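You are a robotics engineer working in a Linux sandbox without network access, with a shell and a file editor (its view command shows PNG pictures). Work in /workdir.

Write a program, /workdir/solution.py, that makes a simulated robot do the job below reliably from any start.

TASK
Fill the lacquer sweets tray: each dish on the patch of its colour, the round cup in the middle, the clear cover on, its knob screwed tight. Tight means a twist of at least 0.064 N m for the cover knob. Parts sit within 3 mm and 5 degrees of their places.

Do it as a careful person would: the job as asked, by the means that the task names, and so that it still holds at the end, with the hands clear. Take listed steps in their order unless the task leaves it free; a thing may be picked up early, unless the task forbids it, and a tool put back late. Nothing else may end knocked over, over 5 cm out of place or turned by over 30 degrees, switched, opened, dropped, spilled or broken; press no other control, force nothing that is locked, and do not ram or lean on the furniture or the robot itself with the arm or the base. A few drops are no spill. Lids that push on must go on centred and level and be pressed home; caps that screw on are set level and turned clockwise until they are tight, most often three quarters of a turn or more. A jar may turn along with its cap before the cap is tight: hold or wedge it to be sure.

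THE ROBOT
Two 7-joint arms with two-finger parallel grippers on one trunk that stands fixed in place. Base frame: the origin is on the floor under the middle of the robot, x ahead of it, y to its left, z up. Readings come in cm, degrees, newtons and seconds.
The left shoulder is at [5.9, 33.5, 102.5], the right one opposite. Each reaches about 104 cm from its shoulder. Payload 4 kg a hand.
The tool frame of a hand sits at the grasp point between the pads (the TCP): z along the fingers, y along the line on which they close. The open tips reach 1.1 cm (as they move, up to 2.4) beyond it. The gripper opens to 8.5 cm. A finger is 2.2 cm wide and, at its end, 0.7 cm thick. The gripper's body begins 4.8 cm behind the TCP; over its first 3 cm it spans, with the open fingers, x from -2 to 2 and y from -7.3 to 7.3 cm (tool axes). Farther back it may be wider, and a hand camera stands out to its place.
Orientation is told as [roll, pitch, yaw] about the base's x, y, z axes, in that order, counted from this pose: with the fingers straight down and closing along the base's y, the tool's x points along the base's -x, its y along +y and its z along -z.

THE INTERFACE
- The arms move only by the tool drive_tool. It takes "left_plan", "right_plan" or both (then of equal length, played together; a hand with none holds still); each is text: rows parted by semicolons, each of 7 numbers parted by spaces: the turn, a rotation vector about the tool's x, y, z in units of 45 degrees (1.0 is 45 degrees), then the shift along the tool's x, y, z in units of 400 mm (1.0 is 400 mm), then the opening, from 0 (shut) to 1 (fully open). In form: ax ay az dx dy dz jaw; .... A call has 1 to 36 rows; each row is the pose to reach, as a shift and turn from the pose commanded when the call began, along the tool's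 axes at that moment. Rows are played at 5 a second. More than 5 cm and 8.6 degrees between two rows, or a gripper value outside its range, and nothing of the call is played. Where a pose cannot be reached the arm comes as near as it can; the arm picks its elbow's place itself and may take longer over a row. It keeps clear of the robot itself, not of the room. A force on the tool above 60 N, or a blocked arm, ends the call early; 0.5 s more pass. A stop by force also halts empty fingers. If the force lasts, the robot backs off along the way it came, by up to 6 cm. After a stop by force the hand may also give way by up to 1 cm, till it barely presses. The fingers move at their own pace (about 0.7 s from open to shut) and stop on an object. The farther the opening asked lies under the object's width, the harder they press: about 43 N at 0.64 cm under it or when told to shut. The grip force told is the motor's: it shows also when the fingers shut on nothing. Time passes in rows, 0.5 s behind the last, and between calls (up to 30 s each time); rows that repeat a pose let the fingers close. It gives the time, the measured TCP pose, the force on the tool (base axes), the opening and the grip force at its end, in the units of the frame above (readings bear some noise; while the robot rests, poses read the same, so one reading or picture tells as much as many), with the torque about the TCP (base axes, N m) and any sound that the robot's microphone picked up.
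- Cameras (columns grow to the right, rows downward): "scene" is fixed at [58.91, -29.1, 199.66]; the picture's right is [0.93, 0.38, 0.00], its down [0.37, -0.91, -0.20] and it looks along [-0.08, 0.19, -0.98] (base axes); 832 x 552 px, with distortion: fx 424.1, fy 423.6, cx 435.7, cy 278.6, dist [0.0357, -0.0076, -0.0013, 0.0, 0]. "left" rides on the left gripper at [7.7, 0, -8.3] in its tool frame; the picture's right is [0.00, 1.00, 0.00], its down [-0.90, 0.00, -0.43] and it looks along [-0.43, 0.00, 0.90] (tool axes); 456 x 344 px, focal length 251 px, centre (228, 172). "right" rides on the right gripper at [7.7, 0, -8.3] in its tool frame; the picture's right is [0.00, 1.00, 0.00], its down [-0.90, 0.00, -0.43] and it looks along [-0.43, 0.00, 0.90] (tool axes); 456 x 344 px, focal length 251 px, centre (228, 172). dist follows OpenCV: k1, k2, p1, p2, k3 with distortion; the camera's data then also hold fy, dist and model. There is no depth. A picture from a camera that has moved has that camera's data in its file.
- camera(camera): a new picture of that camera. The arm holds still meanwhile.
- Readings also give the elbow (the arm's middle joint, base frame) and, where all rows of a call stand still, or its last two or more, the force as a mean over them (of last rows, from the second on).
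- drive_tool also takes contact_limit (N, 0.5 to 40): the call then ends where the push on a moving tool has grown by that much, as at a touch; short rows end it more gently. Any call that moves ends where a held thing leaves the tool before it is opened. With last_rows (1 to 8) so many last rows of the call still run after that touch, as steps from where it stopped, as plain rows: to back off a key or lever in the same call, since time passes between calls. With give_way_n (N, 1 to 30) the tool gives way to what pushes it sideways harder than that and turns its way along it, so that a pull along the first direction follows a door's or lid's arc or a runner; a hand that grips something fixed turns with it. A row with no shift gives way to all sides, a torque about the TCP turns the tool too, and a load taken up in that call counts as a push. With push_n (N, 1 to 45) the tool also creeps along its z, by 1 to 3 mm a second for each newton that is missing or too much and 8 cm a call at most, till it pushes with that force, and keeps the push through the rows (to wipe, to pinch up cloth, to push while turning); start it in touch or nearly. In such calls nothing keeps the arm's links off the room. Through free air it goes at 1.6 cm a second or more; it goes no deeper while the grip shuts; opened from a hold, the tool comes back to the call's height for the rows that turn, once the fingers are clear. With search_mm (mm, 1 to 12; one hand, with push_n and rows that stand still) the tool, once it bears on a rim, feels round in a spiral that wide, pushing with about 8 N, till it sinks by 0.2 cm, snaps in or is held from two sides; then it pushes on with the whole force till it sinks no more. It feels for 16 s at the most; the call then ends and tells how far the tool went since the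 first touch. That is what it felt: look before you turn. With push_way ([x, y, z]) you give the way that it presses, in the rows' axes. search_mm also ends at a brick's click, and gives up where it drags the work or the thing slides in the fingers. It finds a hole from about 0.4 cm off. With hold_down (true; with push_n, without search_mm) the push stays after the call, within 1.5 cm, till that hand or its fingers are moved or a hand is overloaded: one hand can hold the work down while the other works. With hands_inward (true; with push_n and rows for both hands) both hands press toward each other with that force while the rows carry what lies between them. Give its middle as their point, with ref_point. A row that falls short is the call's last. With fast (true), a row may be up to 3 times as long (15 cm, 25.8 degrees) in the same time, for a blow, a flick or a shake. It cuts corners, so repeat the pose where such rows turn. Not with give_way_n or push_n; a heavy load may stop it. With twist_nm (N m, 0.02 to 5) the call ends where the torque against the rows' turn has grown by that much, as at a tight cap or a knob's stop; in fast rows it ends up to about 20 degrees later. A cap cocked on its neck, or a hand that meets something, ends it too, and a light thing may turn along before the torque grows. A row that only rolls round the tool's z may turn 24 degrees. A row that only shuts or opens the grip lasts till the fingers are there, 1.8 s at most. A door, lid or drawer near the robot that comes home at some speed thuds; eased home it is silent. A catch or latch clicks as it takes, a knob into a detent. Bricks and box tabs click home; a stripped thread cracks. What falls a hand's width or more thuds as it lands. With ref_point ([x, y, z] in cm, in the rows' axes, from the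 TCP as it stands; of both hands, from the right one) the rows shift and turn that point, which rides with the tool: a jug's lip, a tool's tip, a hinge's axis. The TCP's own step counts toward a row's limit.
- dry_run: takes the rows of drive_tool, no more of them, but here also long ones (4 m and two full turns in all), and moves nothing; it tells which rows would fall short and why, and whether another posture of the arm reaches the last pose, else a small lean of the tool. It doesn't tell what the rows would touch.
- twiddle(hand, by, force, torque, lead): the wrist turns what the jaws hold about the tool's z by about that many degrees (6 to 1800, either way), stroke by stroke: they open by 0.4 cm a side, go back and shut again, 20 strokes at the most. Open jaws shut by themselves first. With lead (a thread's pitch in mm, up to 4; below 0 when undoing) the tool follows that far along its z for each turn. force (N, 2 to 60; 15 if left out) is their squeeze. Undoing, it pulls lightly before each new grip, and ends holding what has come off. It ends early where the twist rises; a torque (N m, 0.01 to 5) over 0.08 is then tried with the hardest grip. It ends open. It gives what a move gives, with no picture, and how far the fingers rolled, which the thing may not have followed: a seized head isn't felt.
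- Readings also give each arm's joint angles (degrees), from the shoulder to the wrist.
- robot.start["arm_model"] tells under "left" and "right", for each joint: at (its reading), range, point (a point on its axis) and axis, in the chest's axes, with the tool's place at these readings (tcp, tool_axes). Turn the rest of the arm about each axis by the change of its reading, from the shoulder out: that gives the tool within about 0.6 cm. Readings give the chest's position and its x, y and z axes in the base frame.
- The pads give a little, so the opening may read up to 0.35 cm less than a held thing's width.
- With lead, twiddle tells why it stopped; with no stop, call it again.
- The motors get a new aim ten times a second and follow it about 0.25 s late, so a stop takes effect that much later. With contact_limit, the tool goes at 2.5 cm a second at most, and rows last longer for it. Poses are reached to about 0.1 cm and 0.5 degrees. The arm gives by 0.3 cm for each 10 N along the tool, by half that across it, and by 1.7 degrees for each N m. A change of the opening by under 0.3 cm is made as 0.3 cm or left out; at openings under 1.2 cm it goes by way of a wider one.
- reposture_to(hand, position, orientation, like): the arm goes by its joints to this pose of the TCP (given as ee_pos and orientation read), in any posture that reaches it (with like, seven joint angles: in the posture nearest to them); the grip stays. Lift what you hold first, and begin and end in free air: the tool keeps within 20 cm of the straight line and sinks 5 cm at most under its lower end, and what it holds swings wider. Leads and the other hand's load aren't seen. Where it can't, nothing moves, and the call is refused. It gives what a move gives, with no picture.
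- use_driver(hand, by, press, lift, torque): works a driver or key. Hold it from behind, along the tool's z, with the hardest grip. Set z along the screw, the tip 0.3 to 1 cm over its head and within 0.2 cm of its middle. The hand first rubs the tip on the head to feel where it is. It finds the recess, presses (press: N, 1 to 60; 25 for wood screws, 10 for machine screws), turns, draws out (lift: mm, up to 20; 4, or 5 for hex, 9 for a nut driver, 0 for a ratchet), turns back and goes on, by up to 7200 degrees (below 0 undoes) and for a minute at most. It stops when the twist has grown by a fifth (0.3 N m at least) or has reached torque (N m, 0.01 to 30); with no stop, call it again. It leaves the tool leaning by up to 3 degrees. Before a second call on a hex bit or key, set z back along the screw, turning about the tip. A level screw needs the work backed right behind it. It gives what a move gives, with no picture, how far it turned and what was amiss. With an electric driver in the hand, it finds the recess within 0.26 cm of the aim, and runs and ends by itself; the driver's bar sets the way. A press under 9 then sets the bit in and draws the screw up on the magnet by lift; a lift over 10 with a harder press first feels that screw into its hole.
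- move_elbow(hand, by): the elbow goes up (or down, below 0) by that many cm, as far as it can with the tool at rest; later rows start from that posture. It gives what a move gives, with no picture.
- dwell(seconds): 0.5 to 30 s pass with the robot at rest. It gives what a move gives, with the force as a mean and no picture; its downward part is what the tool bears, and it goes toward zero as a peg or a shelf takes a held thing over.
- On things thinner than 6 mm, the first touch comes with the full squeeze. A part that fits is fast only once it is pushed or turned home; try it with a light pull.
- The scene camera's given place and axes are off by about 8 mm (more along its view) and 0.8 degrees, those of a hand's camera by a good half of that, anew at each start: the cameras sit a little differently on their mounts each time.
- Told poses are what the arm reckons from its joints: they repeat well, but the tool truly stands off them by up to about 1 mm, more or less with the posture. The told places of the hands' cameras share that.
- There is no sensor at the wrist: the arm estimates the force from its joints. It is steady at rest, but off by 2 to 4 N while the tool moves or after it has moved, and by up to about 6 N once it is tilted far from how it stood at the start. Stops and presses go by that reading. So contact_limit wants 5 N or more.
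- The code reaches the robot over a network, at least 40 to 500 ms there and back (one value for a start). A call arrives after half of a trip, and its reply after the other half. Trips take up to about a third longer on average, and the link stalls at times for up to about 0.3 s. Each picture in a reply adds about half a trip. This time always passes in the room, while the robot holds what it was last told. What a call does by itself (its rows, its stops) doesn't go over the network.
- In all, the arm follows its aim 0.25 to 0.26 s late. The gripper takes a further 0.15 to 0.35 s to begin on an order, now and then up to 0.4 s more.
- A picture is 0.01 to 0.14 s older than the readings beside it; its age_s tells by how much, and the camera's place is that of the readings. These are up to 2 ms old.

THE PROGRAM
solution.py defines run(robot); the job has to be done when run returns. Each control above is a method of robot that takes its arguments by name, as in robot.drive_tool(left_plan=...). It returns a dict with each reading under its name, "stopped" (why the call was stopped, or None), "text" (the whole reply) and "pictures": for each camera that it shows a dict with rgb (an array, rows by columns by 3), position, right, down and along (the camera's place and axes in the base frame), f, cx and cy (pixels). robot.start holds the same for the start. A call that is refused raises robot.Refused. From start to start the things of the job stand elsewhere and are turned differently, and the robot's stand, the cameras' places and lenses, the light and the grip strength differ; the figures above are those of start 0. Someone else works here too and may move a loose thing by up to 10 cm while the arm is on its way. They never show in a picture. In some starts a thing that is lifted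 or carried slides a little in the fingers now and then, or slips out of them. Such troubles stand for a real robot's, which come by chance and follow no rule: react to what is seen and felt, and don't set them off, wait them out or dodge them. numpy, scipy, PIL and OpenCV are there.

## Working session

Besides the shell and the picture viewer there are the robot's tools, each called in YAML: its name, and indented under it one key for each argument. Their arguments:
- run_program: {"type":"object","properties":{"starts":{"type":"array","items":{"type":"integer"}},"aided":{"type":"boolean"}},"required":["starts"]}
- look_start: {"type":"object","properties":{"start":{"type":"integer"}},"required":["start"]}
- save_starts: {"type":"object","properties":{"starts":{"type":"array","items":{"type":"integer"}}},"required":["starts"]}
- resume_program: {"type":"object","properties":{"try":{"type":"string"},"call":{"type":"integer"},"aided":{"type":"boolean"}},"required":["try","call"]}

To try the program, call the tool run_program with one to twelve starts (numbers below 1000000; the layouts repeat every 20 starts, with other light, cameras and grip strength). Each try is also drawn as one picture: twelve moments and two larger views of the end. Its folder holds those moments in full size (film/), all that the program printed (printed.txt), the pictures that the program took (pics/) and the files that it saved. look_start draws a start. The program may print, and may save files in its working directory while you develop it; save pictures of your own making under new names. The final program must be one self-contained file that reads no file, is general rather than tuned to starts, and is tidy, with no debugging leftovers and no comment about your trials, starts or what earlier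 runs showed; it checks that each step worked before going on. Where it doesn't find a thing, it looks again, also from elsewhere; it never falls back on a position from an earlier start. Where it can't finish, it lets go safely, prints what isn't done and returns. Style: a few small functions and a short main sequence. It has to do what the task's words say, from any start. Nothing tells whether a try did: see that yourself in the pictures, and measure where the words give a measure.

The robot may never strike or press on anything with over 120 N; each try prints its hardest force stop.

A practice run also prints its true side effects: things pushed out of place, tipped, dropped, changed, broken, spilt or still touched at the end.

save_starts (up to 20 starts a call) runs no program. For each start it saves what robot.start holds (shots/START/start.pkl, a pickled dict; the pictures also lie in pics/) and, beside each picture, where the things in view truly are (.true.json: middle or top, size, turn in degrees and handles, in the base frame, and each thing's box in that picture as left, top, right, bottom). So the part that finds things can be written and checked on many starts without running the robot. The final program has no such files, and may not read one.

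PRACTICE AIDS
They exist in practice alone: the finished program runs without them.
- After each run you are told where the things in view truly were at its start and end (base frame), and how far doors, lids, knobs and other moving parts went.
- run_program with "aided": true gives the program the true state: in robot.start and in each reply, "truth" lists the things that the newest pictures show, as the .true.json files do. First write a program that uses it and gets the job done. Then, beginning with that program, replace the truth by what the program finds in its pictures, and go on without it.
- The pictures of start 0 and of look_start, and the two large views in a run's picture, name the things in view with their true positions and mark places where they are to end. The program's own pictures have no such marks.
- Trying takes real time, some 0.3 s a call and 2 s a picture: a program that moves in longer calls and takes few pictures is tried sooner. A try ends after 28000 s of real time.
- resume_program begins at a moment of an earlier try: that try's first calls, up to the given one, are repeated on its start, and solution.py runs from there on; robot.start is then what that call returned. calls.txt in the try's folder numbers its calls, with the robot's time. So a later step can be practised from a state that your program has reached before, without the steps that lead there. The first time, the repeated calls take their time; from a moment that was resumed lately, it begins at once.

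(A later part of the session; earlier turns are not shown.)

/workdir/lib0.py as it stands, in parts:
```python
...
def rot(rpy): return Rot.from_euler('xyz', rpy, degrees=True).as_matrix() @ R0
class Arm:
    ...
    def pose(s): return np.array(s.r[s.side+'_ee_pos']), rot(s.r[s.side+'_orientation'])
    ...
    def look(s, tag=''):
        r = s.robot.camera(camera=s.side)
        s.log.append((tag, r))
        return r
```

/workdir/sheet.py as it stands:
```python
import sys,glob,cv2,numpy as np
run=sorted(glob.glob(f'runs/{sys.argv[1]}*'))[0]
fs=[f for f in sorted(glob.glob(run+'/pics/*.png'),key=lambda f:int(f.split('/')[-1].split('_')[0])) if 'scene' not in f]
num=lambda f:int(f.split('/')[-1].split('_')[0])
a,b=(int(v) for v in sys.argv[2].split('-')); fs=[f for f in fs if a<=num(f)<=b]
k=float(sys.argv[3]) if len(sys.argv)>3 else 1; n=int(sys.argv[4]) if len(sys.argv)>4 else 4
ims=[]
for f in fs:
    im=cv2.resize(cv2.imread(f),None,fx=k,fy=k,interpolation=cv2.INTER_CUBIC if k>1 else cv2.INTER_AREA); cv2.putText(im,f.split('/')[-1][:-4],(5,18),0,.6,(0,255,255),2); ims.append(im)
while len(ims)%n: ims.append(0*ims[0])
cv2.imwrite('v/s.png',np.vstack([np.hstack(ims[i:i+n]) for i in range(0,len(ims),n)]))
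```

```bash
cd /workdir; head -18 runs/005_start5/printed.txt | cut -c1-330; python3 sheet.py 005 1-100 0.9 5
```

```text
right go [ 52.9  -25.47  92.  ] [0, 0, 0] -> [52.91, -25.42, 91.99] [0.0, 0.1, 0.0] [-22.8, 40.8, -54.6, 90.4, 35.2, 67.5, 140.9] F [-0.5, -0.6, 1.8] w 4.72 None [] t 2.4
right go [ 52.9  -25.47  92.  ] [0, 0, -108] -> [52.93, -25.45, 92.0] [0.0, -0.1, -108.0] [-7.8, 32.2, -26.3, 90.9, 15.8, 60.7, 49.3] F [1.5, -0.7, -0.8] w 4.72 None [] t 6.3
right go [ 52.9  -25.47  85.5 ] [0, 0, -108] -> [52.88, -25.48, 85.46] [-0.1, -0.1, -107.9] [-6.4, 37.2, -24.0, 95.9, 18.6, 50.9, 47.0] F [1.3, -2.3, 1.7] w 4.72 None [] t 8.7
right go [ 52.9  -25.47  85.5 ] [0, 0, -108] -> [52.87, -25.53, 85.61] [0.4, 0.1, -107.9] [-6.6, 36.8, -24.1, 96.5, 18.7, 50.3, 46.9] F [1.2, -1.9, 0.8] w 4.72 None [] t 9.8
right go [ 52.9  -25.47  85.5 ] [0, 0, -108] -> [52.94, -25.39, 85.45] [-0.4, 0.3, -107.9] [-6.8, 37.5, -24.3, 95.7, 18.2, 51.1, 47.4] F [0.9, -1.9, 1.2] w 2.88 None [] t 11.7
   >> t: 11.7 | ee_pos: [52.94, -25.39, 85.45] | orientation: [-0.4, 0.3, -107.9] | ft_force: [0.9, -1.9, 1.2] | mean force: [1.06, -1.99, 1.18] | wrist_torque: [0.31, 0.1, -0.01] | width: 2.88 | grasp_force: 43.3
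right go [ 52.9  -25.47  93.5 ] [0, 0, -108] -> [52.83, -25.48, 93.57] [0.1, -0.1, -108.4] [-7.9, 30.9, -26.3, 89.8, 14.9, 62.8, 49.6] F [0.9, -0.5, -1.0] w 2.88 None [] t 13.7
right go [ 55.5  -42.88  93.5 ] [0, 0, 0] -> [55.61, -42.91, 93.46] [-0.1, -0.1, -0.2] [-40.5, 42.7, -53.5, 82.8, 35.1, 71.9, 163.4] F [0.4, -0.4, -0.4] w 2.88 None [] t 17.9
right go [ 55.5  -42.88  92.  ] [0, 0, 0] -> [55.44, -42.83, 92.0] [-0.1, -0.2, 0.3] [-40.5, 43.5, -53.0, 84.6, 35.9, 69.8, 162.9] F [1.0, -0.9, -0.5] w 2.88 None [] t 19.6
right go [ 55.5  -42.88  90.  ] [0, 0, 0] -> [55.49, -42.85, 91.27] [-0.3, 0.1, 0.3] [-40.1, 44.0, -52.5, 84.8, 36.4, 69.2, 162.6] F [1.2, -0.2, 0.7] w 2.88 stopped in row 11 (right hand): the force on the tool changed by as much as was asked; the commanded pose now lies on the row's line, as far along as the tool got [] t 22.8
   >> t: 22.8 | ee_pos: [55.49, -42.85, 91.27] | orientation: [-0.3, 0.1, 0.3] | ft_force: [1.2, -0.2, 0.7] | wrist_torque: [-0.05, 0.24, -0.01] | width: 2.88 | grasp_force: 43.9 | stopped in row 11 (right hand): the force on the tool changed by as much as was asked; the commanded pose now lies on the row's line, as far along as
   >> t: 25.8 | ee_pos: [55.5, -42.85, 91.27] | orientation: [-0.3, 0.1, 0.3] | ft_force: [-0.7, -0.9, 6.9] | mean force: [-0.72, -0.38, 7.31] | wrist_torque: [-0.03, 0.15, -0.03] | width: 2.88 | grasp_force: 43.9
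   >> t: 28.0 | ee_pos: [55.52, -42.83, 91.25] | orientation: [-0.1, 0.1, -39.8] | ft_force: [-1.3, -2.2, 8.0] | wrist_torque: [0.09, 0.17, 0.0] | width: 2.88 | grasp_force: 44.1
   >> t: 29.8 | ee_pos: [55.54, -42.81, 91.24] | orientation: [-0.1, 0.0, -79.8] | ft_force: [-2.2, -2.6, 10.3] | wrist_torque: [0.41, 0.15, 0.1] | width: 2.88 | grasp_force: 43.7
   >> t: 31.5 | ee_pos: [55.56, -42.82, 91.25] | orientation: [0.0, 0.0, -119.6] | ft_force: [-0.4, -1.3, 6.2] | wrist_torque: [0.22, 0.0, 0.08] | width: 2.88 | grasp_force: 43.8
   >> t: 33.2 | ee_pos: [55.58, -42.84, 91.24] | orientation: [0.0, 0.1, -159.8] | ft_force: [0.1, -1.9, 8.5] | wrist_torque: [0.28, 0.16, 0.07] | width: 2.88 | grasp_force: 43.6
   >> t: 35.0 | ee_pos: [55.58, -42.87, 91.23] | orientation: [-0.1, 0.1, 160.2] | ft_force: [1.4, 0.5, 8.7] | wrist_torque: [-0.1, 0.46, 0.05] | width: 2.88 | grasp_force: 44.0
   >> t: 36.8 | ee_pos: [55.58, -42.91, 91.21] | orientation: [-0.1, 0.1, 120.5] | ft_force: [-2.8, -1.2, 5.9] | wrist_torque: [0.2, 0.01, 0.06] | width: 2.88 | grasp_force: 44.1
```

View /workdir/v/s.png

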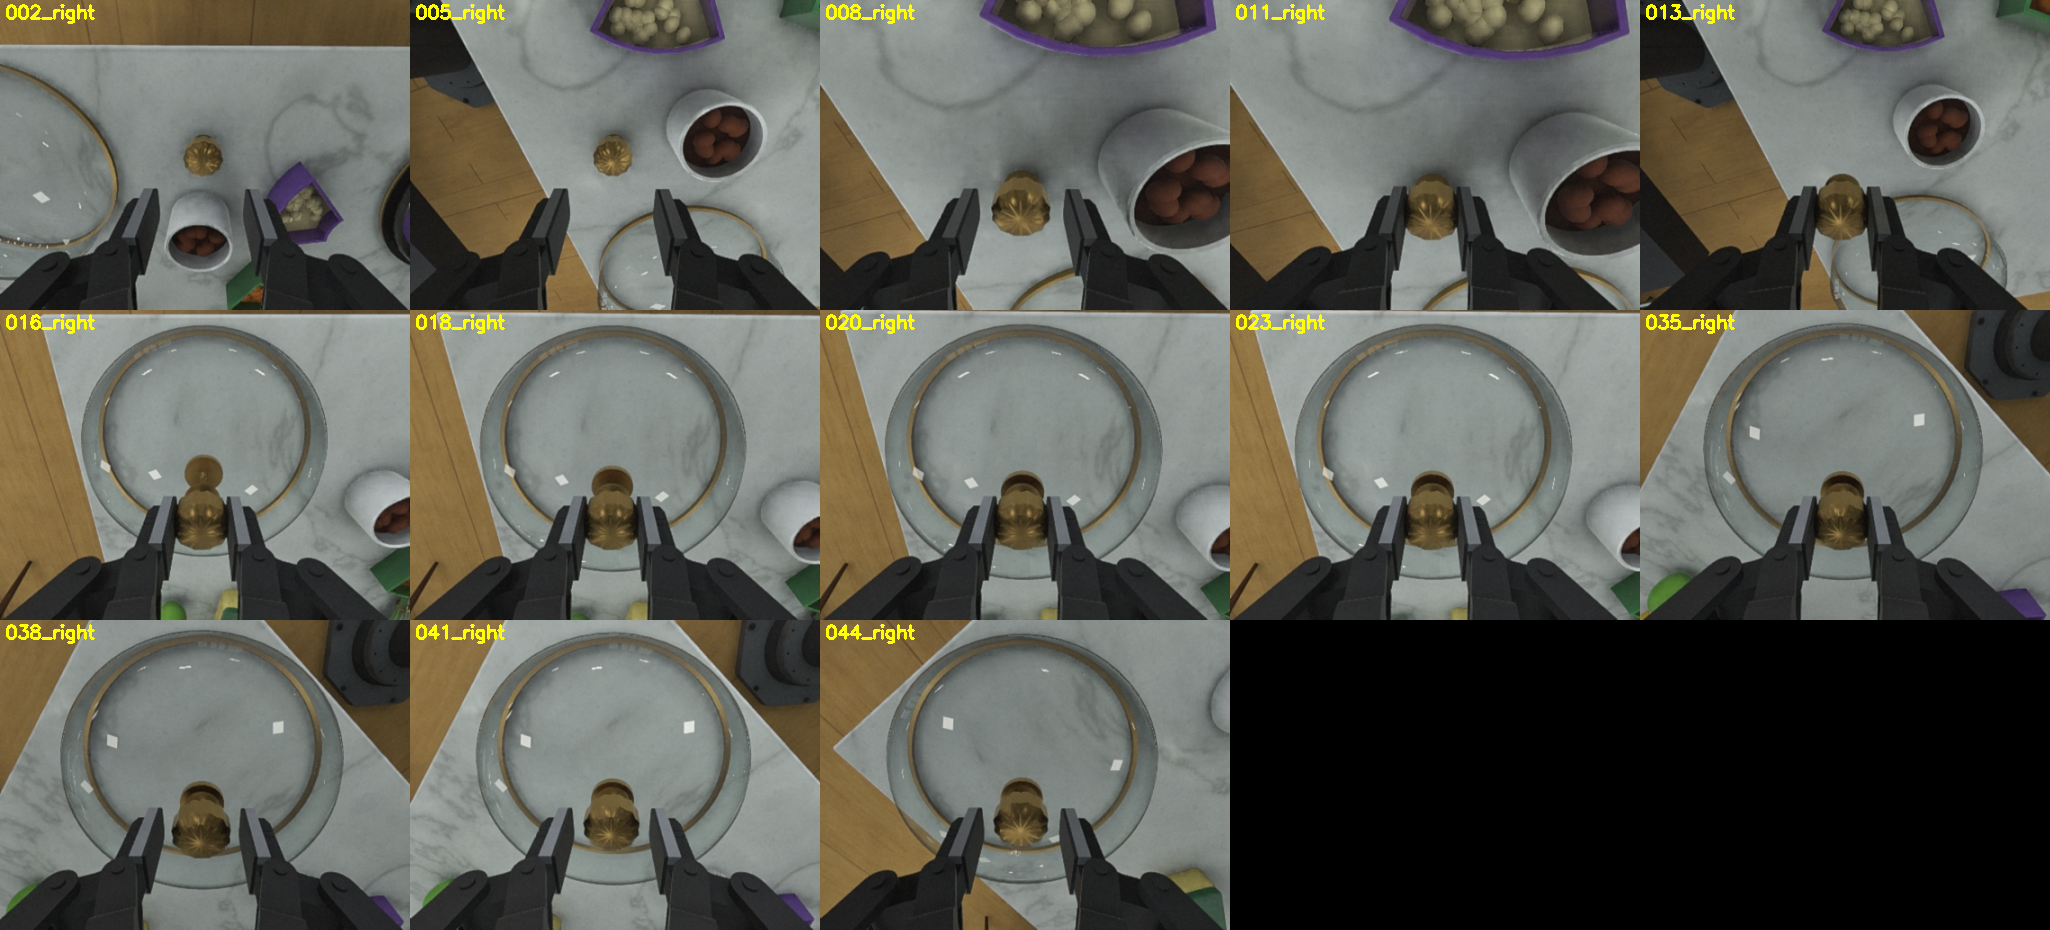

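```bash
cd /workdir; sed -n 16,30p runs/005_start5/calls.txt; python3 -c "
import pickle
L=pickle.load(open('runs/005_start5/log.pkl','rb'))
print([t for t in L[-1][1]['truth'] if 'cover' in t['name']])"
cat > ex3.py <<'EOF'
def short(r):
    print('   >>', r['t'], r['right_ee_pos'], r['right_orientation'][2], 'F',r['right_ft_force'][2], 'T',r['right_wrist_torque'][2], r['right_width'], r['stopped'], [l for l in r['text'].split('\n') if 'sound' in l or 'hear' in l], [(t['yaw'],t['centre'][2]) for t in r.get('truth',[]) if 'cover' in t['name']])
def run(robot):
    R = Arm(robot, 'right')
    def turn(a,jaw,step,hold=0,**kw):
        n=int(np.ceil(abs(a)/step)); R.r=robot.drive_tool(right_plan=';'.join(f'0 0 {min(i+1,n)*a/n/45:.4f} 0 0 0 {jaw}' for i in range(n+hold)),**kw); short(R.r)
    def jaw(j): R.r=robot.drive_tool(right_plan=f'0 0 0 0 0 0 {j}'); short(R.r)
    def tr():
        r=R.look(); print('      truth',[(t['yaw'],t['centre']) for t in r['truth'] if 'cover' in t['name']])
    tr()
    for k in range(4):
        jaw(.5); turn(-300,.5,20); jaw(0); turn(300,0,15,push_n=8,twist_nm=.25); tr()
    jaw(.5); turn(-300,.5,20); jaw(0)
    for k in range(30):
        turn(10,0,5,hold=2,push_n=20)
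        if k%3==2: tr()
EOF
cat lib0.py ex3.py > solution.py
```

```text
16 22.8 s drive_tool
17 23.0 s camera
18 25.8 s drive_tool
19 26.1 s camera
20 28.0 s drive_tool
21 29.8 s drive_tool
22 31.5 s drive_tool
23 33.2 s drive_tool
24 35.0 s drive_tool
25 36.8 s drive_tool
26 38.5 s drive_tool
27 40.2 s drive_tool
28 40.5 s camera
29 100.3 s twiddle
30 100.5 s camera
[{'name': 'clear tray cover', 'centre': [55.5, -42.9, 85.0], 'size': [18.9, 18.9, 6.0], 'yaw': -15.0, 'tilt': 0, 'foot_top_z': [82.0, 88.0]}, {'name': 'cover knob', 'centre': [55.5, -42.9, 88.8], 'size': [3.0, 3.0, 3.1], 'yaw': 71.0, 'tilt': 0, 'foot_top_z': [87.2, 90.3]}]
```

resume_program:
  try: "005_start5"
  call: 27
  aided: true

```text
start 5: the program ran to its end; ended at 169 s after 64 calls; force stops 0; side effects: sw cover is still touched; sw knob is still touched; picture: runs/006_start5/film.png
truly, at the start (base frame, cm): lacquer sweets tray middle [57.9, 1.5, 83.0], turned -88.0 degrees; red sweets dish middle [62.3, 19.5, 83.5], turned 46.0 degrees; yellow sweets dish middle [53.4, 38.5, 83.5], turned 50.0 degrees; green sweets dish middle [69.6, -18.5, 83.5], turned -94.0 degrees; pink sweets dish middle [49.9, 18.3, 83.5], turned -5.0 degrees; blue sweets dish middle [72.0, 29.8, 83.5], turned 90.0 degrees; purple sweets dish middle [58.7, -16.4, 83.5], turned 159.0 degrees; round sweets cup middle [60.4, -25.7, 84.2], turned -73.0 degrees; clear tray cover middle [55.5, -42.8, 85.0], turned -159.0 degrees; cover knob middle [52.9, -25.4, 83.5], turned 178.0 degrees; pestle middle [78.0, 15.0, 90.0], turned -90.0 degrees
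truly, at the end (base frame, cm): lacquer sweets tray middle [57.9, 1.5, 83.0], turned -88.0 degrees; red sweets dish middle [62.3, 19.5, 83.5], turned 46.0 degrees; yellow sweets dish middle [53.4, 38.5, 83.5], turned 50.0 degrees; green sweets dish middle [69.6, -18.5, 83.5], turned -94.0 degrees; pink sweets dish middle [49.9, 18.3, 83.5], turned -5.0 degrees; blue sweets dish middle [72.0, 29.8, 83.5], turned 90.0 degrees; purple sweets dish middle [58.7, -16.4, 83.5], turned 159.0 degrees; round sweets cup middle [60.4, -25.7, 84.2], turned -73.0 degrees; clear tray cover middle [55.6, -42.6, 85.0], turned -176.0 degrees; cover knob middle [55.6, -42.6, 88.9], turned -167.0 degrees; lime middle [78.0, -47.0, 84.0], turned -80.0 degrees; sponge middle [80.0, -38.0, 83.6]; kumquat middle [86.0, -47.0, 83.4], turned -93.0 degrees; perilla bunch middle [82.2, -23.5, 83.6], turned -90.0 degrees; mint bunch middle [82.2, -17.0, 83.6], turned -90.0 degrees; pestle middle [78.0, 15.0, 90.0], turned -90.0 degrees
4, 89.33] -69.1 F 20.3 T 0.04 2.95 None [] [(-163.0, 85.0), (23.0, 89.0)]
   >> 139.6 [55.56, -42.65, 89.33] -79.2 F 20.2 T 0.11 2.95 None [] [(-163.0, 85.0), (13.0, 89.0)]
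      truth [(-163.0, [55.6, -42.7, 85.0]), (13.0, [55.6, -42.7, 89.0])]
   >> 141.4 [55.57, -42.65, 89.32] -89.2 F 19.2 T 0.19 2.95 None [] [(-163.0, 85.0), (3.0, 89.0)]
   >> 142.9 [55.57, -42.63, 89.32] -99.2 F 20.5 T 0.27 2.95 None [] [(-164.0, 85.0), (-7.0, 89.0)]
   >> 144.4 [55.61, -42.64, 89.32] -109.1 F 19.7 T 0.31 2.95 None [] [(-164.0, 85.0), (-17.0, 89.0)]
      truth [(-164.0, [55.6, -42.7, 85.0]), (-17.0, [55.6, -42.7, 89.0])]
   >> 146.3 [55.6, -42.63, 89.32] -119.1 F 19.7 T 0.24 2.95 None [] [(-165.0, 85.0), (-27.0, 89.0)]
   >> 147.8 [55.6, -42.62, 89.32] -129.2 F 20.4 T 0.15 2.95 None [] [(-166.0, 85.0), (-37.0, 89.0)]
   >> 149.3 [55.6, -42.64, 89.32] -139.4 F 21.9 T 0.2 2.95 None [] [(-167.0, 85.0), (-47.0, 89.0)]
      truth [(-167.0, [55.6, -42.7, 85.0]), (-47.0, [55.6, -42.7, 89.0])]
   >> 151.1 [55.59, -42.64, 89.32] -148.9 F 20.1 T 0.18 2.95 None [] [(-168.0, 85.0), (-57.0, 89.0)]
   >> 152.6 [55.58, -42.64, 89.32] -159.2 F 21.8 T 0.11 2.95 None [] [(-170.0, 85.0), (-67.0, 89.0)]
   >> 154.1 [55.57, -42.64, 89.32] -169.1 F 20.4 T 0.23 2.95 None [] [(-171.0, 85.0), (-77.0, 89.0)]
      truth [(-171.0, [55.5, -42.6, 85.0]), (-77.0, [55.5, -42.6, 89.0])]
   >> 155.9 [55.59, -42.63, 89.32] -179.1 F 20.9 T 0.07 2.95 None [] [(-172.0, 85.0), (-87.0, 89.0)]
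   >> 157.4 [55.59, -42.63, 89.32] 171.2 F 19.8 T 0.26 2.95 None [] [(-173.0, 85.0), (-97.0, 89.0)]
   >> 159.0 [55.59, -42.64, 89.32] 160.7 F 20.0 T 0.13 2.95 None [] [(-173.0, 85.0), (-107.0, 89.0)]
      truth [(-173.0, [55.6, -42.6, 85.0]), (-107.0, [55.6, -42.6, 89.0])]
   >> 160.8 [55.59, -42.64, 89.32] 150.8 F 21.1 T 0.22 2.95 None [] [(-174.0, 85.0), (-117.0, 89.0)]
   >> 162.3 [55.59, -42.64, 89.33] 140.6 F 20.3 T 0.13 2.95 None [] [(-175.0, 85.0), (-127.0, 89.0)]
   >> 163.9 [55.59, -42.65, 89.32] 130.8 F 20.3 T 0.23 2.95 None [] [(-175.0, 85.0), (-137.0, 89.0)]
      truth [(-175.0, [55.6, -42.6, 85.0]), (-137.0, [55.6, -42.6, 89.0])]
   >> 165.8 [55.58, -42.65, 89.32] 120.8 F 21.0 T 0.13 2.95 None [] [(-175.0, 85.0), (-147.0, 89.0)]
   >> 167.3 [55.6, -42.63, 89.33] 110.9 F 19.1 T 0.14 2.95 None [] [(-176.0, 85.0), (-157.0, 89.0)]
   >> 168.8 [55.59, -42.63, 89.32] 100.9 F 20.2 T 0.11 2.95 None [] [(-176.0, 85.0), (-167.0, 88.9)]
      truth [(-176.0, [55.6, -42.6, 85.0]), (-167.0, [55.6, -42.6, 88.9])]
```

```bash
cd /workdir; head -44 runs/006_start5/printed.txt | cut -c1-200
```

```text
      truth [(-160.0, [55.6, -42.8, 85.0]), (-34.0, [55.6, -42.8, 89.3])]
   >> 42.4 [55.51, -42.88, 91.18] 40.1 F -1.3 T 0.15 4.25 None [] [(-160.0, 85.0), (-34.0, 89.3)]
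   >> 47.5 [55.55, -42.95, 90.82] -19.9 F 0.0 T -0.01 4.25 None [] [(-160.0, 85.0), (-34.0, 89.3)]
   >> 49.0 [55.53, -42.87, 90.72] -20.0 F 0.0 T -0.01 2.88 None [] [(-159.0, 85.0), (-34.0, 89.3)]
   >> 62.2 [55.54, -42.89, 90.62] 40.4 F 8.6 T 0.0 2.88 None [] [(-159.0, 85.0), (26.0, 89.2)]
      truth [(-159.0, [55.6, -42.8, 85.0]), (26.0, [55.6, -42.8, 89.2])]
   >> 64.5 [55.53, -42.89, 90.62] 40.4 F 0.6 T -0.01 4.25 None [] [(-159.0, 85.0), (26.0, 89.2)]
   >> 69.8 [55.53, -42.85, 90.22] -19.7 F -0.1 T -0.02 4.25 None [] [(-159.0, 85.0), (26.0, 89.2)]
   >> 71.8 [55.52, -42.85, 90.18] -19.9 F 0.4 T -0.03 2.88 None [] [(-159.0, 85.0), (26.0, 89.2)]
   >> 83.4 [55.5, -42.93, 90.08] 40.5 F 7.5 T 0.12 2.88 None [] [(-159.0, 85.0), (86.0, 89.1)]
      truth [(-159.0, [55.6, -42.8, 85.0]), (86.0, [55.6, -42.8, 89.1])]
   >> 85.4 [55.5, -42.93, 90.08] 40.5 F 0.8 T 0.11 4.25 None [] [(-159.0, 85.0), (86.0, 89.1)]
   >> 90.8 [55.48, -42.92, 89.62] -19.6 F -0.8 T 0.02 4.25 None [] [(-159.0, 85.0), (86.0, 89.1)]
   >> 92.6 [55.48, -42.9, 89.65] -19.7 F -0.5 T 0.01 2.88 None [] [(-159.0, 85.0), (86.0, 89.1)]
   >> 102.7 [55.48, -42.93, 89.56] 40.2 F 7.1 T 0.08 2.88 None [] [(-159.0, 85.0), (146.0, 89.0)]
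      truth [(-159.0, [55.5, -42.9, 85.0]), (146.0, [55.5, -42.9, 89.0])]
   >> 104.8 [55.47, -42.93, 89.56] 40.3 F 0.6 T 0.08 4.32 None [] [(-159.0, 85.0), (146.0, 89.0)]
   >> 110.1 [55.51, -42.94, 89.18] -19.9 F 2.5 T 0.04 4.32 None [] [(-159.0, 85.0), (146.0, 89.0)]
   >> 112.1 [55.5, -42.84, 89.33] -19.9 F 3.8 T 0.02 2.88 None [] [(-159.0, 85.0), (146.0, 89.0)]
   >> 113.5 [55.57, -42.74, 89.37] -34.1 F -0.5 T -0.06 2.88 stopped in row 2 (right hand): the torque grew by the amount asked; the commanded pose is now the measured one [] [(-163.0, 85.0), (132.0, 
      truth [(-163.0, [55.6, -42.8, 85.0]), (132.0, [55.6, -42.8, 89.0])]
   >> 115.2 [55.58, -42.73, 89.37] -34.1 F -1.1 T -0.04 4.32 None [] [(-163.0, 85.0), (132.0, 89.0)]
   >> 118.3 [55.52, -42.69, 89.34] 40.7 F -0.2 T 0.11 4.32 None [] [(-163.0, 85.0), (132.0, 89.0)]
   >> 120.3 [55.53, -42.69, 89.37] 40.7 F 2.2 T 0.09 2.95 None [] [(-163.0, 85.0), (132.0, 89.0)]
   >> 121.8 [55.52, -42.68, 89.37] 30.7 F 20.1 T 0.03 2.95 None [] [(-163.0, 85.0), (122.0, 89.0)]
   >> 123.3 [55.52, -42.68, 89.36] 20.5 F 19.9 T 0.02 2.95 None [] [(-163.0, 85.0), (112.0, 89.0)]
   >> 124.8 [55.52, -42.67, 89.36] 10.5 F 19.5 T 0.07 2.95 None [] [(-163.0, 85.0), (102.0, 89.0)]
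      truth [(-163.0, [55.6, -42.6, 85.0]), (102.0, [55.6, -42.6, 89.0])]
   >> 126.6 [55.51, -42.67, 89.35] 0.6 F 19.8 T 0.12 2.95 None [] [(-163.0, 85.0), (92.0, 89.0)]
   >> 128.2 [55.51, -42.66, 89.35] -9.3 F 20.0 T 0.05 2.95 None [] [(-163.0, 85.0), (82.0, 89.0)]
   >> 129.7 [55.52, -42.65, 89.34] -19.0 F 20.0 T -0.06 2.95 None [] [(-163.0, 85.0), (73.0, 89.0)]
      truth [(-163.0, [55.6, -42.6, 85.0]), (73.0, [55.6, -42.6, 89.0])]
   >> 131.5 [55.52, -42.65, 89.34] -29.3 F 21.0 T 0.06 2.95 None [] [(-163.0, 85.0), (63.0, 89.0)]
   >> 133.1 [55.52, -42.64, 89.34] -39.3 F 20.2 T 0.16 2.95 None [] [(-163.0, 85.0), (53.0, 89.0)]
   >> 134.6 [55.53, -42.64, 89.33] -49.1 F 19.0 T 0.15 2.95 None [] [(-163.0, 85.0), (43.0, 89.0)]
      truth [(-163.0, [55.6, -42.7, 85.0]), (43.0, [55.6, -42.7, 89.0])]
   >> 136.5 [55.54, -42.64, 89.33] -59.1 F 20.4 T 0.07 2.95 None [] [(-163.0, 85.0), (33.0, 89.0)]
   >> 138.0 [55.54, -42.64, 89.33] -69.1 F 20.3 T 0.04 2.95 None [] [(-163.0, 85.0), (23.0, 89.0)]
   >> 139.6 [55.56, -42.65, 89.33] -79.2 F 20.2 T 0.11 2.95 None [] [(-163.0, 85.0), (13.0, 89.0)]
      truth [(-163.0, [55.6, -42.7, 85.0]), (13.0, [55.6, -42.7, 89.0])]
   >> 141.4 [55.57, -42.65, 89.32] -89.2 F 19.2 T 0.19 2.95 None [] [(-163.0, 85.0), (3.0, 89.0)]
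   >> 142.9 [55.57, -42.63, 89.32] -99.2 F 20.5 T 0.27 2.95 None [] [(-164.0, 85.0), (-7.0, 89.0)]
   >> 144.4 [55.61, -42.64, 89.32] -109.1 F 19.7 T 0.31 2.95 None [] [(-164.0, 85.0), (-17.0, 89.0)]
      truth [(-164.0, [55.6, -42.7, 85.0]), (-17.0, [55.6, -42.7, 89.0])]
```

```bash
cd /workdir; cat > ex4.py <<'EOF'
def run(robot):
    R = Arm(robot, 'right'); cp, cR = R.pose()
    def go(p, yaw, jaw=0, step=3, hold=0, ang=8):
        nonlocal cp, cR
        Rt=rot([0,0,yaw]); rv = Rot.from_matrix(cR.T @ Rt).as_rotvec(degrees=True); d = cR.T @ (np.array(p)-cp)
        n = int(max(1, np.ceil(np.linalg.norm(d)/step), np.ceil(np.linalg.norm(rv)/ang)))
        ks = list(np.arange(1, n+1)/n) + [1]*hold
        R.r=robot.drive_tool(right_plan=';'.join(' '.join('%.6f' % v for v in [*(rv*k/45), *(d*k/40), jaw]) for k in ks))
        cp,cR=np.array(p,float),Rt
        print(p,yaw,hold,'err',np.round(np.array(R.r['right_ee_pos'])-p,2),np.round(np.array(R.r['right_orientation'])-[0,0,yaw],1),R.r['t'])
    go([55,-15,95],-40); go([55,-15,95],-40); go([55,-15,95],-40,hold=8)
    for k in range(1,5): go([55+.05*k,-15,95],-40)
    for k in range(1,5): go([55.2,-15-.05*k,95],-40)
    for k in range(1,4): go([55.2,-15.2,95-k*.5],-40)
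    go([55.2,-15.2,91],-40,step=.3); go([55.2,-15.2,95],-40,step=.3); go([55.2,-15.2,91],-40,step=1)
    go([60,0,92],-130);go([60,0,90],-130,step=.5);go([60,0,88.5],-130,step=.5)
    for k in range(1,4): go([60,0,88.5],-130+k*.3)
    go([60,0,95],-130); go([50,-30,95],-230+360); go([50,-30,90],-230+360,step=.5)
    print(R.r['text'])
    print(robot.dry_run(right_plan='0 0 0 0.5 0.9 0 1')['text'])
    print(robot.dry_run(right_plan='0 0 3.5 0 0 0 1'))
EOF
cat lib0.py ex4.py > solution.py
```

```text
(no output)
```

run_program:
  starts: [5]
  aided: true

```text
start 5: the program ran to its end; ended at 40 s after 28 calls; force stops 0; side effects: none; picture: runs/007_start5/film.png
truly, at the start (base frame, cm): lacquer sweets tray middle [57.9, 1.5, 83.0], turned -88.0 degrees; red sweets dish middle [62.3, 19.5, 83.5], turned 46.0 degrees; yellow sweets dish middle [53.4, 38.5, 83.5], turned 50.0 degrees; green sweets dish middle [69.6, -18.5, 83.5], turned -94.0 degrees; pink sweets dish middle [49.9, 18.3, 83.5], turned -5.0 degrees; blue sweets dish middle [72.0, 29.8, 83.5], turned 90.0 degrees; purple sweets dish middle [58.7, -16.4, 83.5], turned 159.0 degrees; round sweets cup middle [60.4, -25.7, 84.2], turned -73.0 degrees; clear tray cover middle [55.5, -42.8, 85.0], turned -159.0 degrees; cover knob middle [52.9, -25.4, 83.5], turned 178.0 degrees; pestle middle [78.0, 15.0, 90.0], turned -90.0 degrees
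truly, at the end (base frame, cm): lacquer sweets tray middle [57.9, 1.5, 83.0], turned -88.0 degrees; red sweets dish middle [62.3, 19.5, 83.5], turned 46.0 degrees; yellow sweets dish middle [53.4, 38.5, 83.5], turned 50.0 degrees; green sweets dish middle [69.6, -18.5, 83.5], turned -94.0 degrees; pink sweets dish middle [49.9, 18.3, 83.5], turned -5.0 degrees; blue sweets dish middle [72.0, 29.8, 83.5], turned 90.0 degrees; purple sweets dish middle [58.7, -16.4, 83.5], turned 159.0 degrees; round sweets cup middle [60.4, -25.7, 84.2], turned -73.0 degrees; clear tray cover middle [55.5, -42.8, 85.0], turned -159.0 degrees; cover knob middle [52.9, -25.4, 83.5], turned 178.0 degrees; sponge middle [80.0, -38.0, 83.6]; lime middle [78.0, -47.0, 84.0], turned -80.0 degrees; perilla bunch middle [82.2, -23.5, 83.6], turned -90.0 degrees; mint bunch middle [82.2, -17.0, 83.6], turned -90.0 degrees; kumquat middle [86.0, -47.0, 83.4], turned -93.0 degrees; pestle middle [78.0, 15.0, 90.0], turned -90.0 degrees
right joints allow a turn about the tool's z of: [180.0, -290.0]
chest position: [0.01, 0.0, 102.48]
chest axes: [[1.0, 0.0, 0.0], [0.0, 1.0, 0.0], [0.0, 0.0, 1.0]]
every row is in reach
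{'stopped': None, 'text': 'every row is in reach', 'every row is in reach': '', 'truth': [{'name': 'lacquer sweets tray', 'centre': [57.9, 1.5, 83.0], 'size': [19.4, 19.4, 2.0], 'yaw': -88.0, 'tilt': 0, 'foot_top_z': [82.0, 84.0]}, {'name': 'red sweets dish', 'centre': [62.3, 19.5, 83.5], 'size': [8.1, 5.8, 3.0], 'yaw': 46.0, 'tilt': 0, 'foot_top_z': [82.0, 85.0]}, {'name': 'yellow sweets dish', 'centre': [53.4, 38.5, 83.5], 'size': [8.1, 5.8, 3.0], 'yaw': 50.0, 'tilt': 0, 'foot_top_z': [82.0, 85.0]}, {'name': 'green sweets dish', 'centre': [69.6, -18.5, 83.5], 'size': [8.1, 5.8, 3.0], 'yaw': -94.0, 'tilt': 0, 'foot_top_z': [82.0, 85.0]}, {'name': 'pink sweets dish', 'centre': [49.9, 18.3, 83.5], 'size': [8.1, 5.8, 3.0], 'yaw': -5.0, 'tilt': 0, 'foot_top_z': [82.0, 85.0]}, {'name': 'blue sweets dish', 'centre': [72.0, 29.8, 83.5], 'size': [8.1, 5.8, 3.0], 'yaw': 90.0, 'tilt': 0, 'foot_top_z': [82.0, 85.0]}, {'name': 'purple sweets dish', 'centre': [58.7, -16.4, 83.5], 'size': [8.1, 5.8, 3.0], 'yaw': 159.0, 'tilt': 0, 'foot_top_z': [82.0, 85.0]}, {'name': 'round sweets cup', 'centre': [60.4, -25.7, 84.2], 'size': [5.8, 5.8, 4.4], 'yaw': -73.0, 'tilt': 0, 'foot_top_z': [82.0, 86.4]}, {'name': 'clear tray cover', 'centre': [55.5, -42.8, 85.0], 'size': [18.9, 18.9, 6.0], 'yaw': -159.0, 'tilt': 0, 'foot_top_z': [82.0, 88.0]}, {'name': 'cover knob', 'centre': [52.9, -25.4, 83.5], 'size': [3.0, 3.0, 3.1], 'yaw': 178.0, 'tilt': 0, 'foot_top_z': [82.0, 85.1]}, {'name': 'sponge', 'centre': [80.0, -38.0, 83.6], 'corners': [[84.9, -35.8, 82.3], [76.1, -34.3, 82.3], [75.1, -40.2, 83.7], [83.9, -41.7, 84.9]], 'top_z': 85.2}, {'name': 'lime', 'centre': [78.0, -47.0, 84.0], 'size': [4.0, 4.0, 4.1], 'yaw': -80.0, 'tilt': 0, 'foot_top_z': [82.0, 86.1]}, {'name': 'perilla bunch', 'centre':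 [82.2, -23.5, 83.6], 'size': [5.0, 13.5, 3.2], 'yaw': -90.0, 'tilt': 0, 'foot_top_z': [82.0, 85.2]}, {'name': 'mint bunch', 'centre': [82.2, -17.0, 83.6], 'size': [5.0, 13.5, 3.2], 'yaw': -90.0, 'tilt': 0, 'foot_top_z': [82.0, 85.2]}, {'name': 'kumquat', 'centre': [86.0, -47.0, 83.4], 'size': [3.0, 3.0, 2.9], 'yaw': -93.0, 'tilt': 0, 'foot_top_z': [82.0, 84.9]}, {'name': 'pestle', 'centre': [78.0, 15.0, 90.0], 'size': [4.2, 4.2, 16.0], 'yaw': -90.0, 'tilt': 0, 'foot_top_z': [82.0, 98.0]}], 'pictures': {}}
```

```bash
cd /workdir; cut -c1-900 runs/007_start5/printed.txt | head -24
```

```text
[55, -15, 95] -40 0 err [ 0.    0.09 -0.02] [-0.1 -0.2  0.1] 2.4
[55, -15, 95] -40 0 err [-0.02  0.05  0.02] [ 0.  -0.2  0.1] 3.3
[55, -15, 95] -40 8 err [-0.02  0.05  0.01] [ 0.  -0.2  0.1] 5.8
[55.05, -15, 95] -40 0 err [-0.07  0.05  0.01] [ 0.  -0.2  0.1] 6.7
[55.1, -15, 95] -40 0 err [-0.01  0.08  0.01] [ 0.  -0.2  0.1] 7.7
[55.15, -15, 95] -40 0 err [-0.06  0.07  0.01] [ 0.  -0.2  0.1] 8.6
[55.2, -15, 95] -40 0 err [-0.01 -0.02  0.01] [ 0.  -0.2  0.1] 9.5
[55.2, -15.05, 95] -40 0 err [-0.01  0.04  0.02] [ 0.  -0.2  0.1] 10.4
[55.2, -15.1, 95] -40 0 err [-0.01  0.09  0.02] [ 0.  -0.2  0.1] 11.3
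[55.2, -15.15, 95] -40 0 err [0.02 0.03 0.01] [ 0.  -0.2  0.1] 12.3
[55.2, -15.2, 95] -40 0 err [0.01 0.09 0.02] [ 0.  -0.2  0.1] 13.2
[55.2, -15.2, 94.5] -40 0 err [ 0.01 -0.03 -0.01] [-0.1 -0.2  0.1] 14.2
[55.2, -15.2, 94.0] -40 0 err [ 0.03  0.   -0.02] [ 0.  -0.2  0.1] 15.1
[55.2, -15.2, 93.5] -40 0 err [ 0.   -0.01 -0.01] [-0.1 -0.2  0.1] 16.0
[55.2, -15.2, 91] -40 0 err [-0.02  0.07 -0.06] [-0.1 -0.2  0.1] 18.5
[55.2, -15.2, 95] -40 0 err [-0.03  0.05  0.01] [ 0.  -0.2  0.1] 22.0
[55.2, -15.2, 91] -40 0 err [-0.05  0.04 -0.07] [-0.1 -0.2  0.1] 23.5
[60, 0, 92] -130 0 err [-0.01  0.12  0.06] [ 0.2  0.1 -0.1] 26.7
[60, 0, 90] -130 0 err [-0.02  0.03 -0.04] [0.2 0.  0. ] 28.2
[60, 0, 88.5] -130 0 err [ 0.   -0.02 -0.02] [0.2 0.  0. ] 29.5
[60, 0, 88.5] -129.7 0 err [0.01 0.01 0.05] [0.2 0.1 0.2] 30.4
[60, 0, 88.5] -129.4 0 err [0.   0.02 0.03] [ 0.2  0.1 -0.1] 31.3
[60, 0, 88.5] -129.1 0 err [0.01 0.01 0.04] [0.2 0.1 0.1] 32.2
[60, 0, 95] -130 0 err [-0.04  0.06 -0.02] [0.1 0.  0. ] 33.6
```

```bash
cd /workdir; cat > ex3.py <<'EOF'
def short(r):
    print('>>', r['right_ee_pos'], r['right_orientation'][2], 'F',r['right_ft_force'][2], 'T',r['right_wrist_torque'][2], r['right_width'], (r['stopped'] or '')[:60], [l for l in r['text'].split('\n') if 'sound' in l or 'hear' in l or 'crack' in l], [(t['yaw'],t['centre'][2]) for t in r.get('truth',[]) if 'cover' in t['name']])
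def run(robot):
    R = Arm(robot, 'right')
    def turn(a,jaw,step,hold=0,dz=0,quiet=0,**kw):
        n=int(np.ceil(abs(a)/step)); R.r=robot.drive_tool(right_plan=';'.join(f'0 0 {min(i+1,n)*a/n/45:.4f} 0 0 {dz*min(i+1,n)/n/40:.5f} {jaw}' for i in range(n+hold)),**kw)
        if not quiet: short(R.r)
    def jaw(j): R.r=robot.drive_tool(right_plan=f'0 0 0 0 0 0 {j}')
    def centre(z):
        p,Ra=R.pose(); d=Ra.T@(np.array([55.52,-42.87,z])-p)/40
        R.r=robot.drive_tool(right_plan=f'0 0 0 {d[0]:.5f} {d[1]:.5f} {d[2]:.5f} .5')
    z=91.18
    for k in range(4):
        jaw(.5); turn(-300,.5,24,dz=-.4*(k==0),quiet=1); centre(z); jaw(0); turn(300,0,24,dz=.083); z-=.083
    jaw(.5); turn(-300,.5,24,quiet=1); centre(z); jaw(0); turn(210,0,24,dz=.06); z-=.06
    jaw(.5); turn(-210,.5,24,quiet=1); centre(z); jaw(0)
    for k in range(28):
        turn(8,0,4,hold=2,push_n=25)
EOF
cat lib0.py ex3.py > solution.py
```

```text
(no output)
```

resume_program:
  try: "005_start5"
  call: 27
  aided: true

```text
start 5: the program ran to its end; ended at 161 s after 57 calls; force stops 0; side effects: sw knob is still touched; picture: runs/008_start5/film.png
truly, at the start (base frame, cm): lacquer sweets tray middle [57.9, 1.5, 83.0], turned -88.0 degrees; red sweets dish middle [62.3, 19.5, 83.5], turned 46.0 degrees; yellow sweets dish middle [53.4, 38.5, 83.5], turned 50.0 degrees; green sweets dish middle [69.6, -18.5, 83.5], turned -94.0 degrees; pink sweets dish middle [49.9, 18.3, 83.5], turned -5.0 degrees; blue sweets dish middle [72.0, 29.8, 83.5], turned 90.0 degrees; purple sweets dish middle [58.7, -16.4, 83.5], turned 159.0 degrees; round sweets cup middle [60.4, -25.7, 84.2], turned -73.0 degrees; clear tray cover middle [55.5, -42.8, 85.0], turned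 -159.0 degrees; cover knob middle [52.9, -25.4, 83.5], turned 178.0 degrees; pestle middle [78.0, 15.0, 90.0], turned -90.0 degrees
truly, at the end (base frame, cm): lacquer sweets tray middle [57.9, 1.5, 83.0], turned -88.0 degrees; red sweets dish middle [62.3, 19.5, 83.5], turned 46.0 degrees; yellow sweets dish middle [53.4, 38.5, 83.5], turned 50.0 degrees; green sweets dish middle [69.6, -18.5, 83.5], turned -94.0 degrees; pink sweets dish middle [49.9, 18.3, 83.5], turned -5.0 degrees; blue sweets dish middle [72.0, 29.8, 83.5], turned 90.0 degrees; purple sweets dish middle [58.7, -16.4, 83.5], turned 159.0 degrees; round sweets cup middle [60.4, -25.7, 84.2], turned -73.0 degrees; clear tray cover middle [55.6, -42.9, 85.0], turned 169.0 degrees; cover knob middle [55.6, -42.9, 88.8], turned 132.0 degrees; lime middle [78.0, -47.0, 84.0], turned -80.0 degrees; sponge middle [80.0, -38.0, 83.6]; kumquat middle [86.0, -47.0, 83.4], turned -93.0 degrees; perilla bunch middle [82.2, -23.5, 83.6], turned -90.0 degrees; mint bunch middle [82.2, -17.0, 83.6], turned -90.0 degrees; pestle middle [78.0, 15.0, 90.0], turned -90.0 degrees
.41, -42.83, 90.89] 130.4 F 2.3 T 0.02 2.88  [] [(169.0, 85.0), (-4.0, 88.9)]
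>> [55.52, -42.95, 90.81] -27.7 F 25.5 T 0.09 2.88  [] [(169.0, 85.0), (-12.0, 88.9)]
>> [55.52, -42.97, 90.81] -35.6 F 26.1 T 0.1 2.88  [] [(169.0, 85.0), (-20.0, 88.9)]
>> [55.51, -42.98, 90.8] -43.7 F 23.8 T 0.02 2.88  [] [(169.0, 85.0), (-28.0, 88.9)]
>> [55.49, -43.0, 90.8] -51.8 F 25.7 T 0.02 2.88  [] [(169.0, 85.0), (-37.0, 88.9)]
>> [55.48, -43.01, 90.79] -59.7 F 26.1 T -0.02 2.88  [] [(169.0, 85.0), (-44.0, 88.9)]
>> [55.47, -43.03, 90.79] -67.8 F 25.4 T -0.01 2.88  [] [(169.0, 85.0), (-53.0, 88.9)]
>> [55.46, -43.04, 90.79] -75.7 F 24.2 T 0.05 2.88  [] [(169.0, 85.0), (-60.0, 88.9)]
>> [55.44, -43.04, 90.78] -83.8 F 24.4 T 0.05 2.88  [] [(169.0, 85.0), (-69.0, 88.9)]
>> [55.42, -43.04, 90.78] -91.8 F 24.6 T 0.13 2.88  [] [(169.0, 85.0), (-77.0, 88.9)]
>> [55.38, -43.02, 90.81] -99.8 F 25.4 T 0.09 2.88  [] [(169.0, 85.0), (-84.0, 88.9)]
>> [55.36, -43.01, 90.81] -107.6 F 24.1 T 0.12 2.88  [] [(169.0, 85.0), (-92.0, 88.9)]
>> [55.4, -42.99, 90.79] -115.7 F 25.6 T 0.0 2.88  [] [(169.0, 85.0), (-100.0, 88.9)]
>> [55.39, -42.98, 90.79] -123.9 F 23.7 T 0.01 2.88  [] [(169.0, 85.0), (-109.0, 88.9)]
>> [55.35, -42.98, 90.76] -131.7 F 24.2 T -0.03 2.88  [] [(169.0, 85.0), (-116.0, 88.9)]
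>> [55.45, -42.97, 90.72] -139.9 F 25.1 T -0.07 2.88  [] [(169.0, 85.0), (-125.0, 88.9)]
>> [55.44, -42.96, 90.71] -147.7 F 25.2 T -0.02 2.88  [] [(169.0, 85.0), (-132.0, 88.9)]
>> [55.43, -42.94, 90.71] -156.0 F 24.9 T 0.02 2.88  [] [(169.0, 85.0), (-141.0, 88.9)]
>> [55.43, -42.93, 90.7] -163.9 F 24.5 T 0.02 2.88  [] [(169.0, 85.0), (-149.0, 88.9)]
>> [55.41, -42.91, 90.73] -171.8 F 25.4 T 0.13 2.88  [] [(169.0, 85.0), (-157.0, 88.9)]
>> [55.41, -42.9, 90.72] -179.7 F 24.4 T 0.05 2.88  [] [(169.0, 85.0), (-165.0, 88.8)]
>> [55.42, -42.88, 90.72] 172.3 F 25.3 T 0.04 2.88  [] [(169.0, 85.0), (-172.0, 88.8)]
>> [55.42, -42.86, 90.71] 164.5 F 24.3 T 0.1 2.88  [] [(169.0, 85.0), (180.0, 88.8)]
>> [55.44, -42.84, 90.71] 156.2 F 25.5 T 0.06 2.88  [] [(169.0, 85.0), (171.0, 88.8)]
>> [55.51, -42.84, 90.69] 148.3 F 25.5 T 0.04 2.88  [] [(169.0, 85.0), (163.0, 88.8)]
>> [55.52, -42.82, 90.69] 140.2 F 25.3 T 0.04 2.88  [] [(169.0, 85.0), (155.0, 88.8)]
>> [55.52, -42.81, 90.68] 132.4 F 24.2 T 0.04 2.88  [] [(169.0, 85.0), (148.0, 88.8)]
>> [55.54, -42.8, 90.68] 124.2 F 25.2 T 0.05 2.88  [] [(169.0, 85.0), (139.0, 88.8)]
>> [55.56, -42.8, 90.68] 116.3 F 24.1 T 0.08 2.88  [] [(169.0, 85.0), (132.0, 88.8)]
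```

```bash
cd /workdir; cut -c1-200 runs/008_start5/printed.txt | head -8
```

```text
>> [55.55, -42.86, 91.04] 40.0 F -0.4 T 0.11 2.88  [] [(-168.0, 85.0), (26.0, 89.2)]
>> [55.47, -42.81, 91.06] 40.2 F 0.3 T 0.08 2.88  [] [(-175.0, 85.0), (86.0, 89.1)]
>> [55.47, -42.8, 91.0] 39.8 F -0.3 T 0.05 2.88  [] [(-179.0, 85.0), (145.0, 89.0)]
>> [55.59, -42.76, 90.87] 40.2 F -0.3 T 0.01 2.88  [] [(174.0, 85.0), (-155.0, 89.0)]
>> [55.41, -42.83, 90.89] 130.4 F 2.3 T 0.02 2.88  [] [(169.0, 85.0), (-4.0, 88.9)]
>> [55.52, -42.95, 90.81] -27.7 F 25.5 T 0.09 2.88  [] [(169.0, 85.0), (-12.0, 88.9)]
>> [55.52, -42.97, 90.81] -35.6 F 26.1 T 0.1 2.88  [] [(169.0, 85.0), (-20.0, 88.9)]
>> [55.51, -42.98, 90.8] -43.7 F 23.8 T 0.02 2.88  [] [(169.0, 85.0), (-28.0, 88.9)]
```

```bash
cd /workdir; python3 - <<'EOF'
s=open('ex3.py').read()
s=s[:s.index('    z=91.18')]+'''    z=90.75
    jaw(.5); turn(-210,.5,24,dz=-.8,quiet=1); centre(z); centre(z); jaw(0); turn(180,0,24,dz=.04)
    jaw(.5); turn(-180,.5,24,quiet=1); centre(z); jaw(0)
    for k in range(26):
        turn(6,0,3,hold=2,push_n=25)
'''
open('ex3b.py','w').write(s)
EOF
cat lib0.py ex3b.py > solution.py
```

```text
(no output)
```

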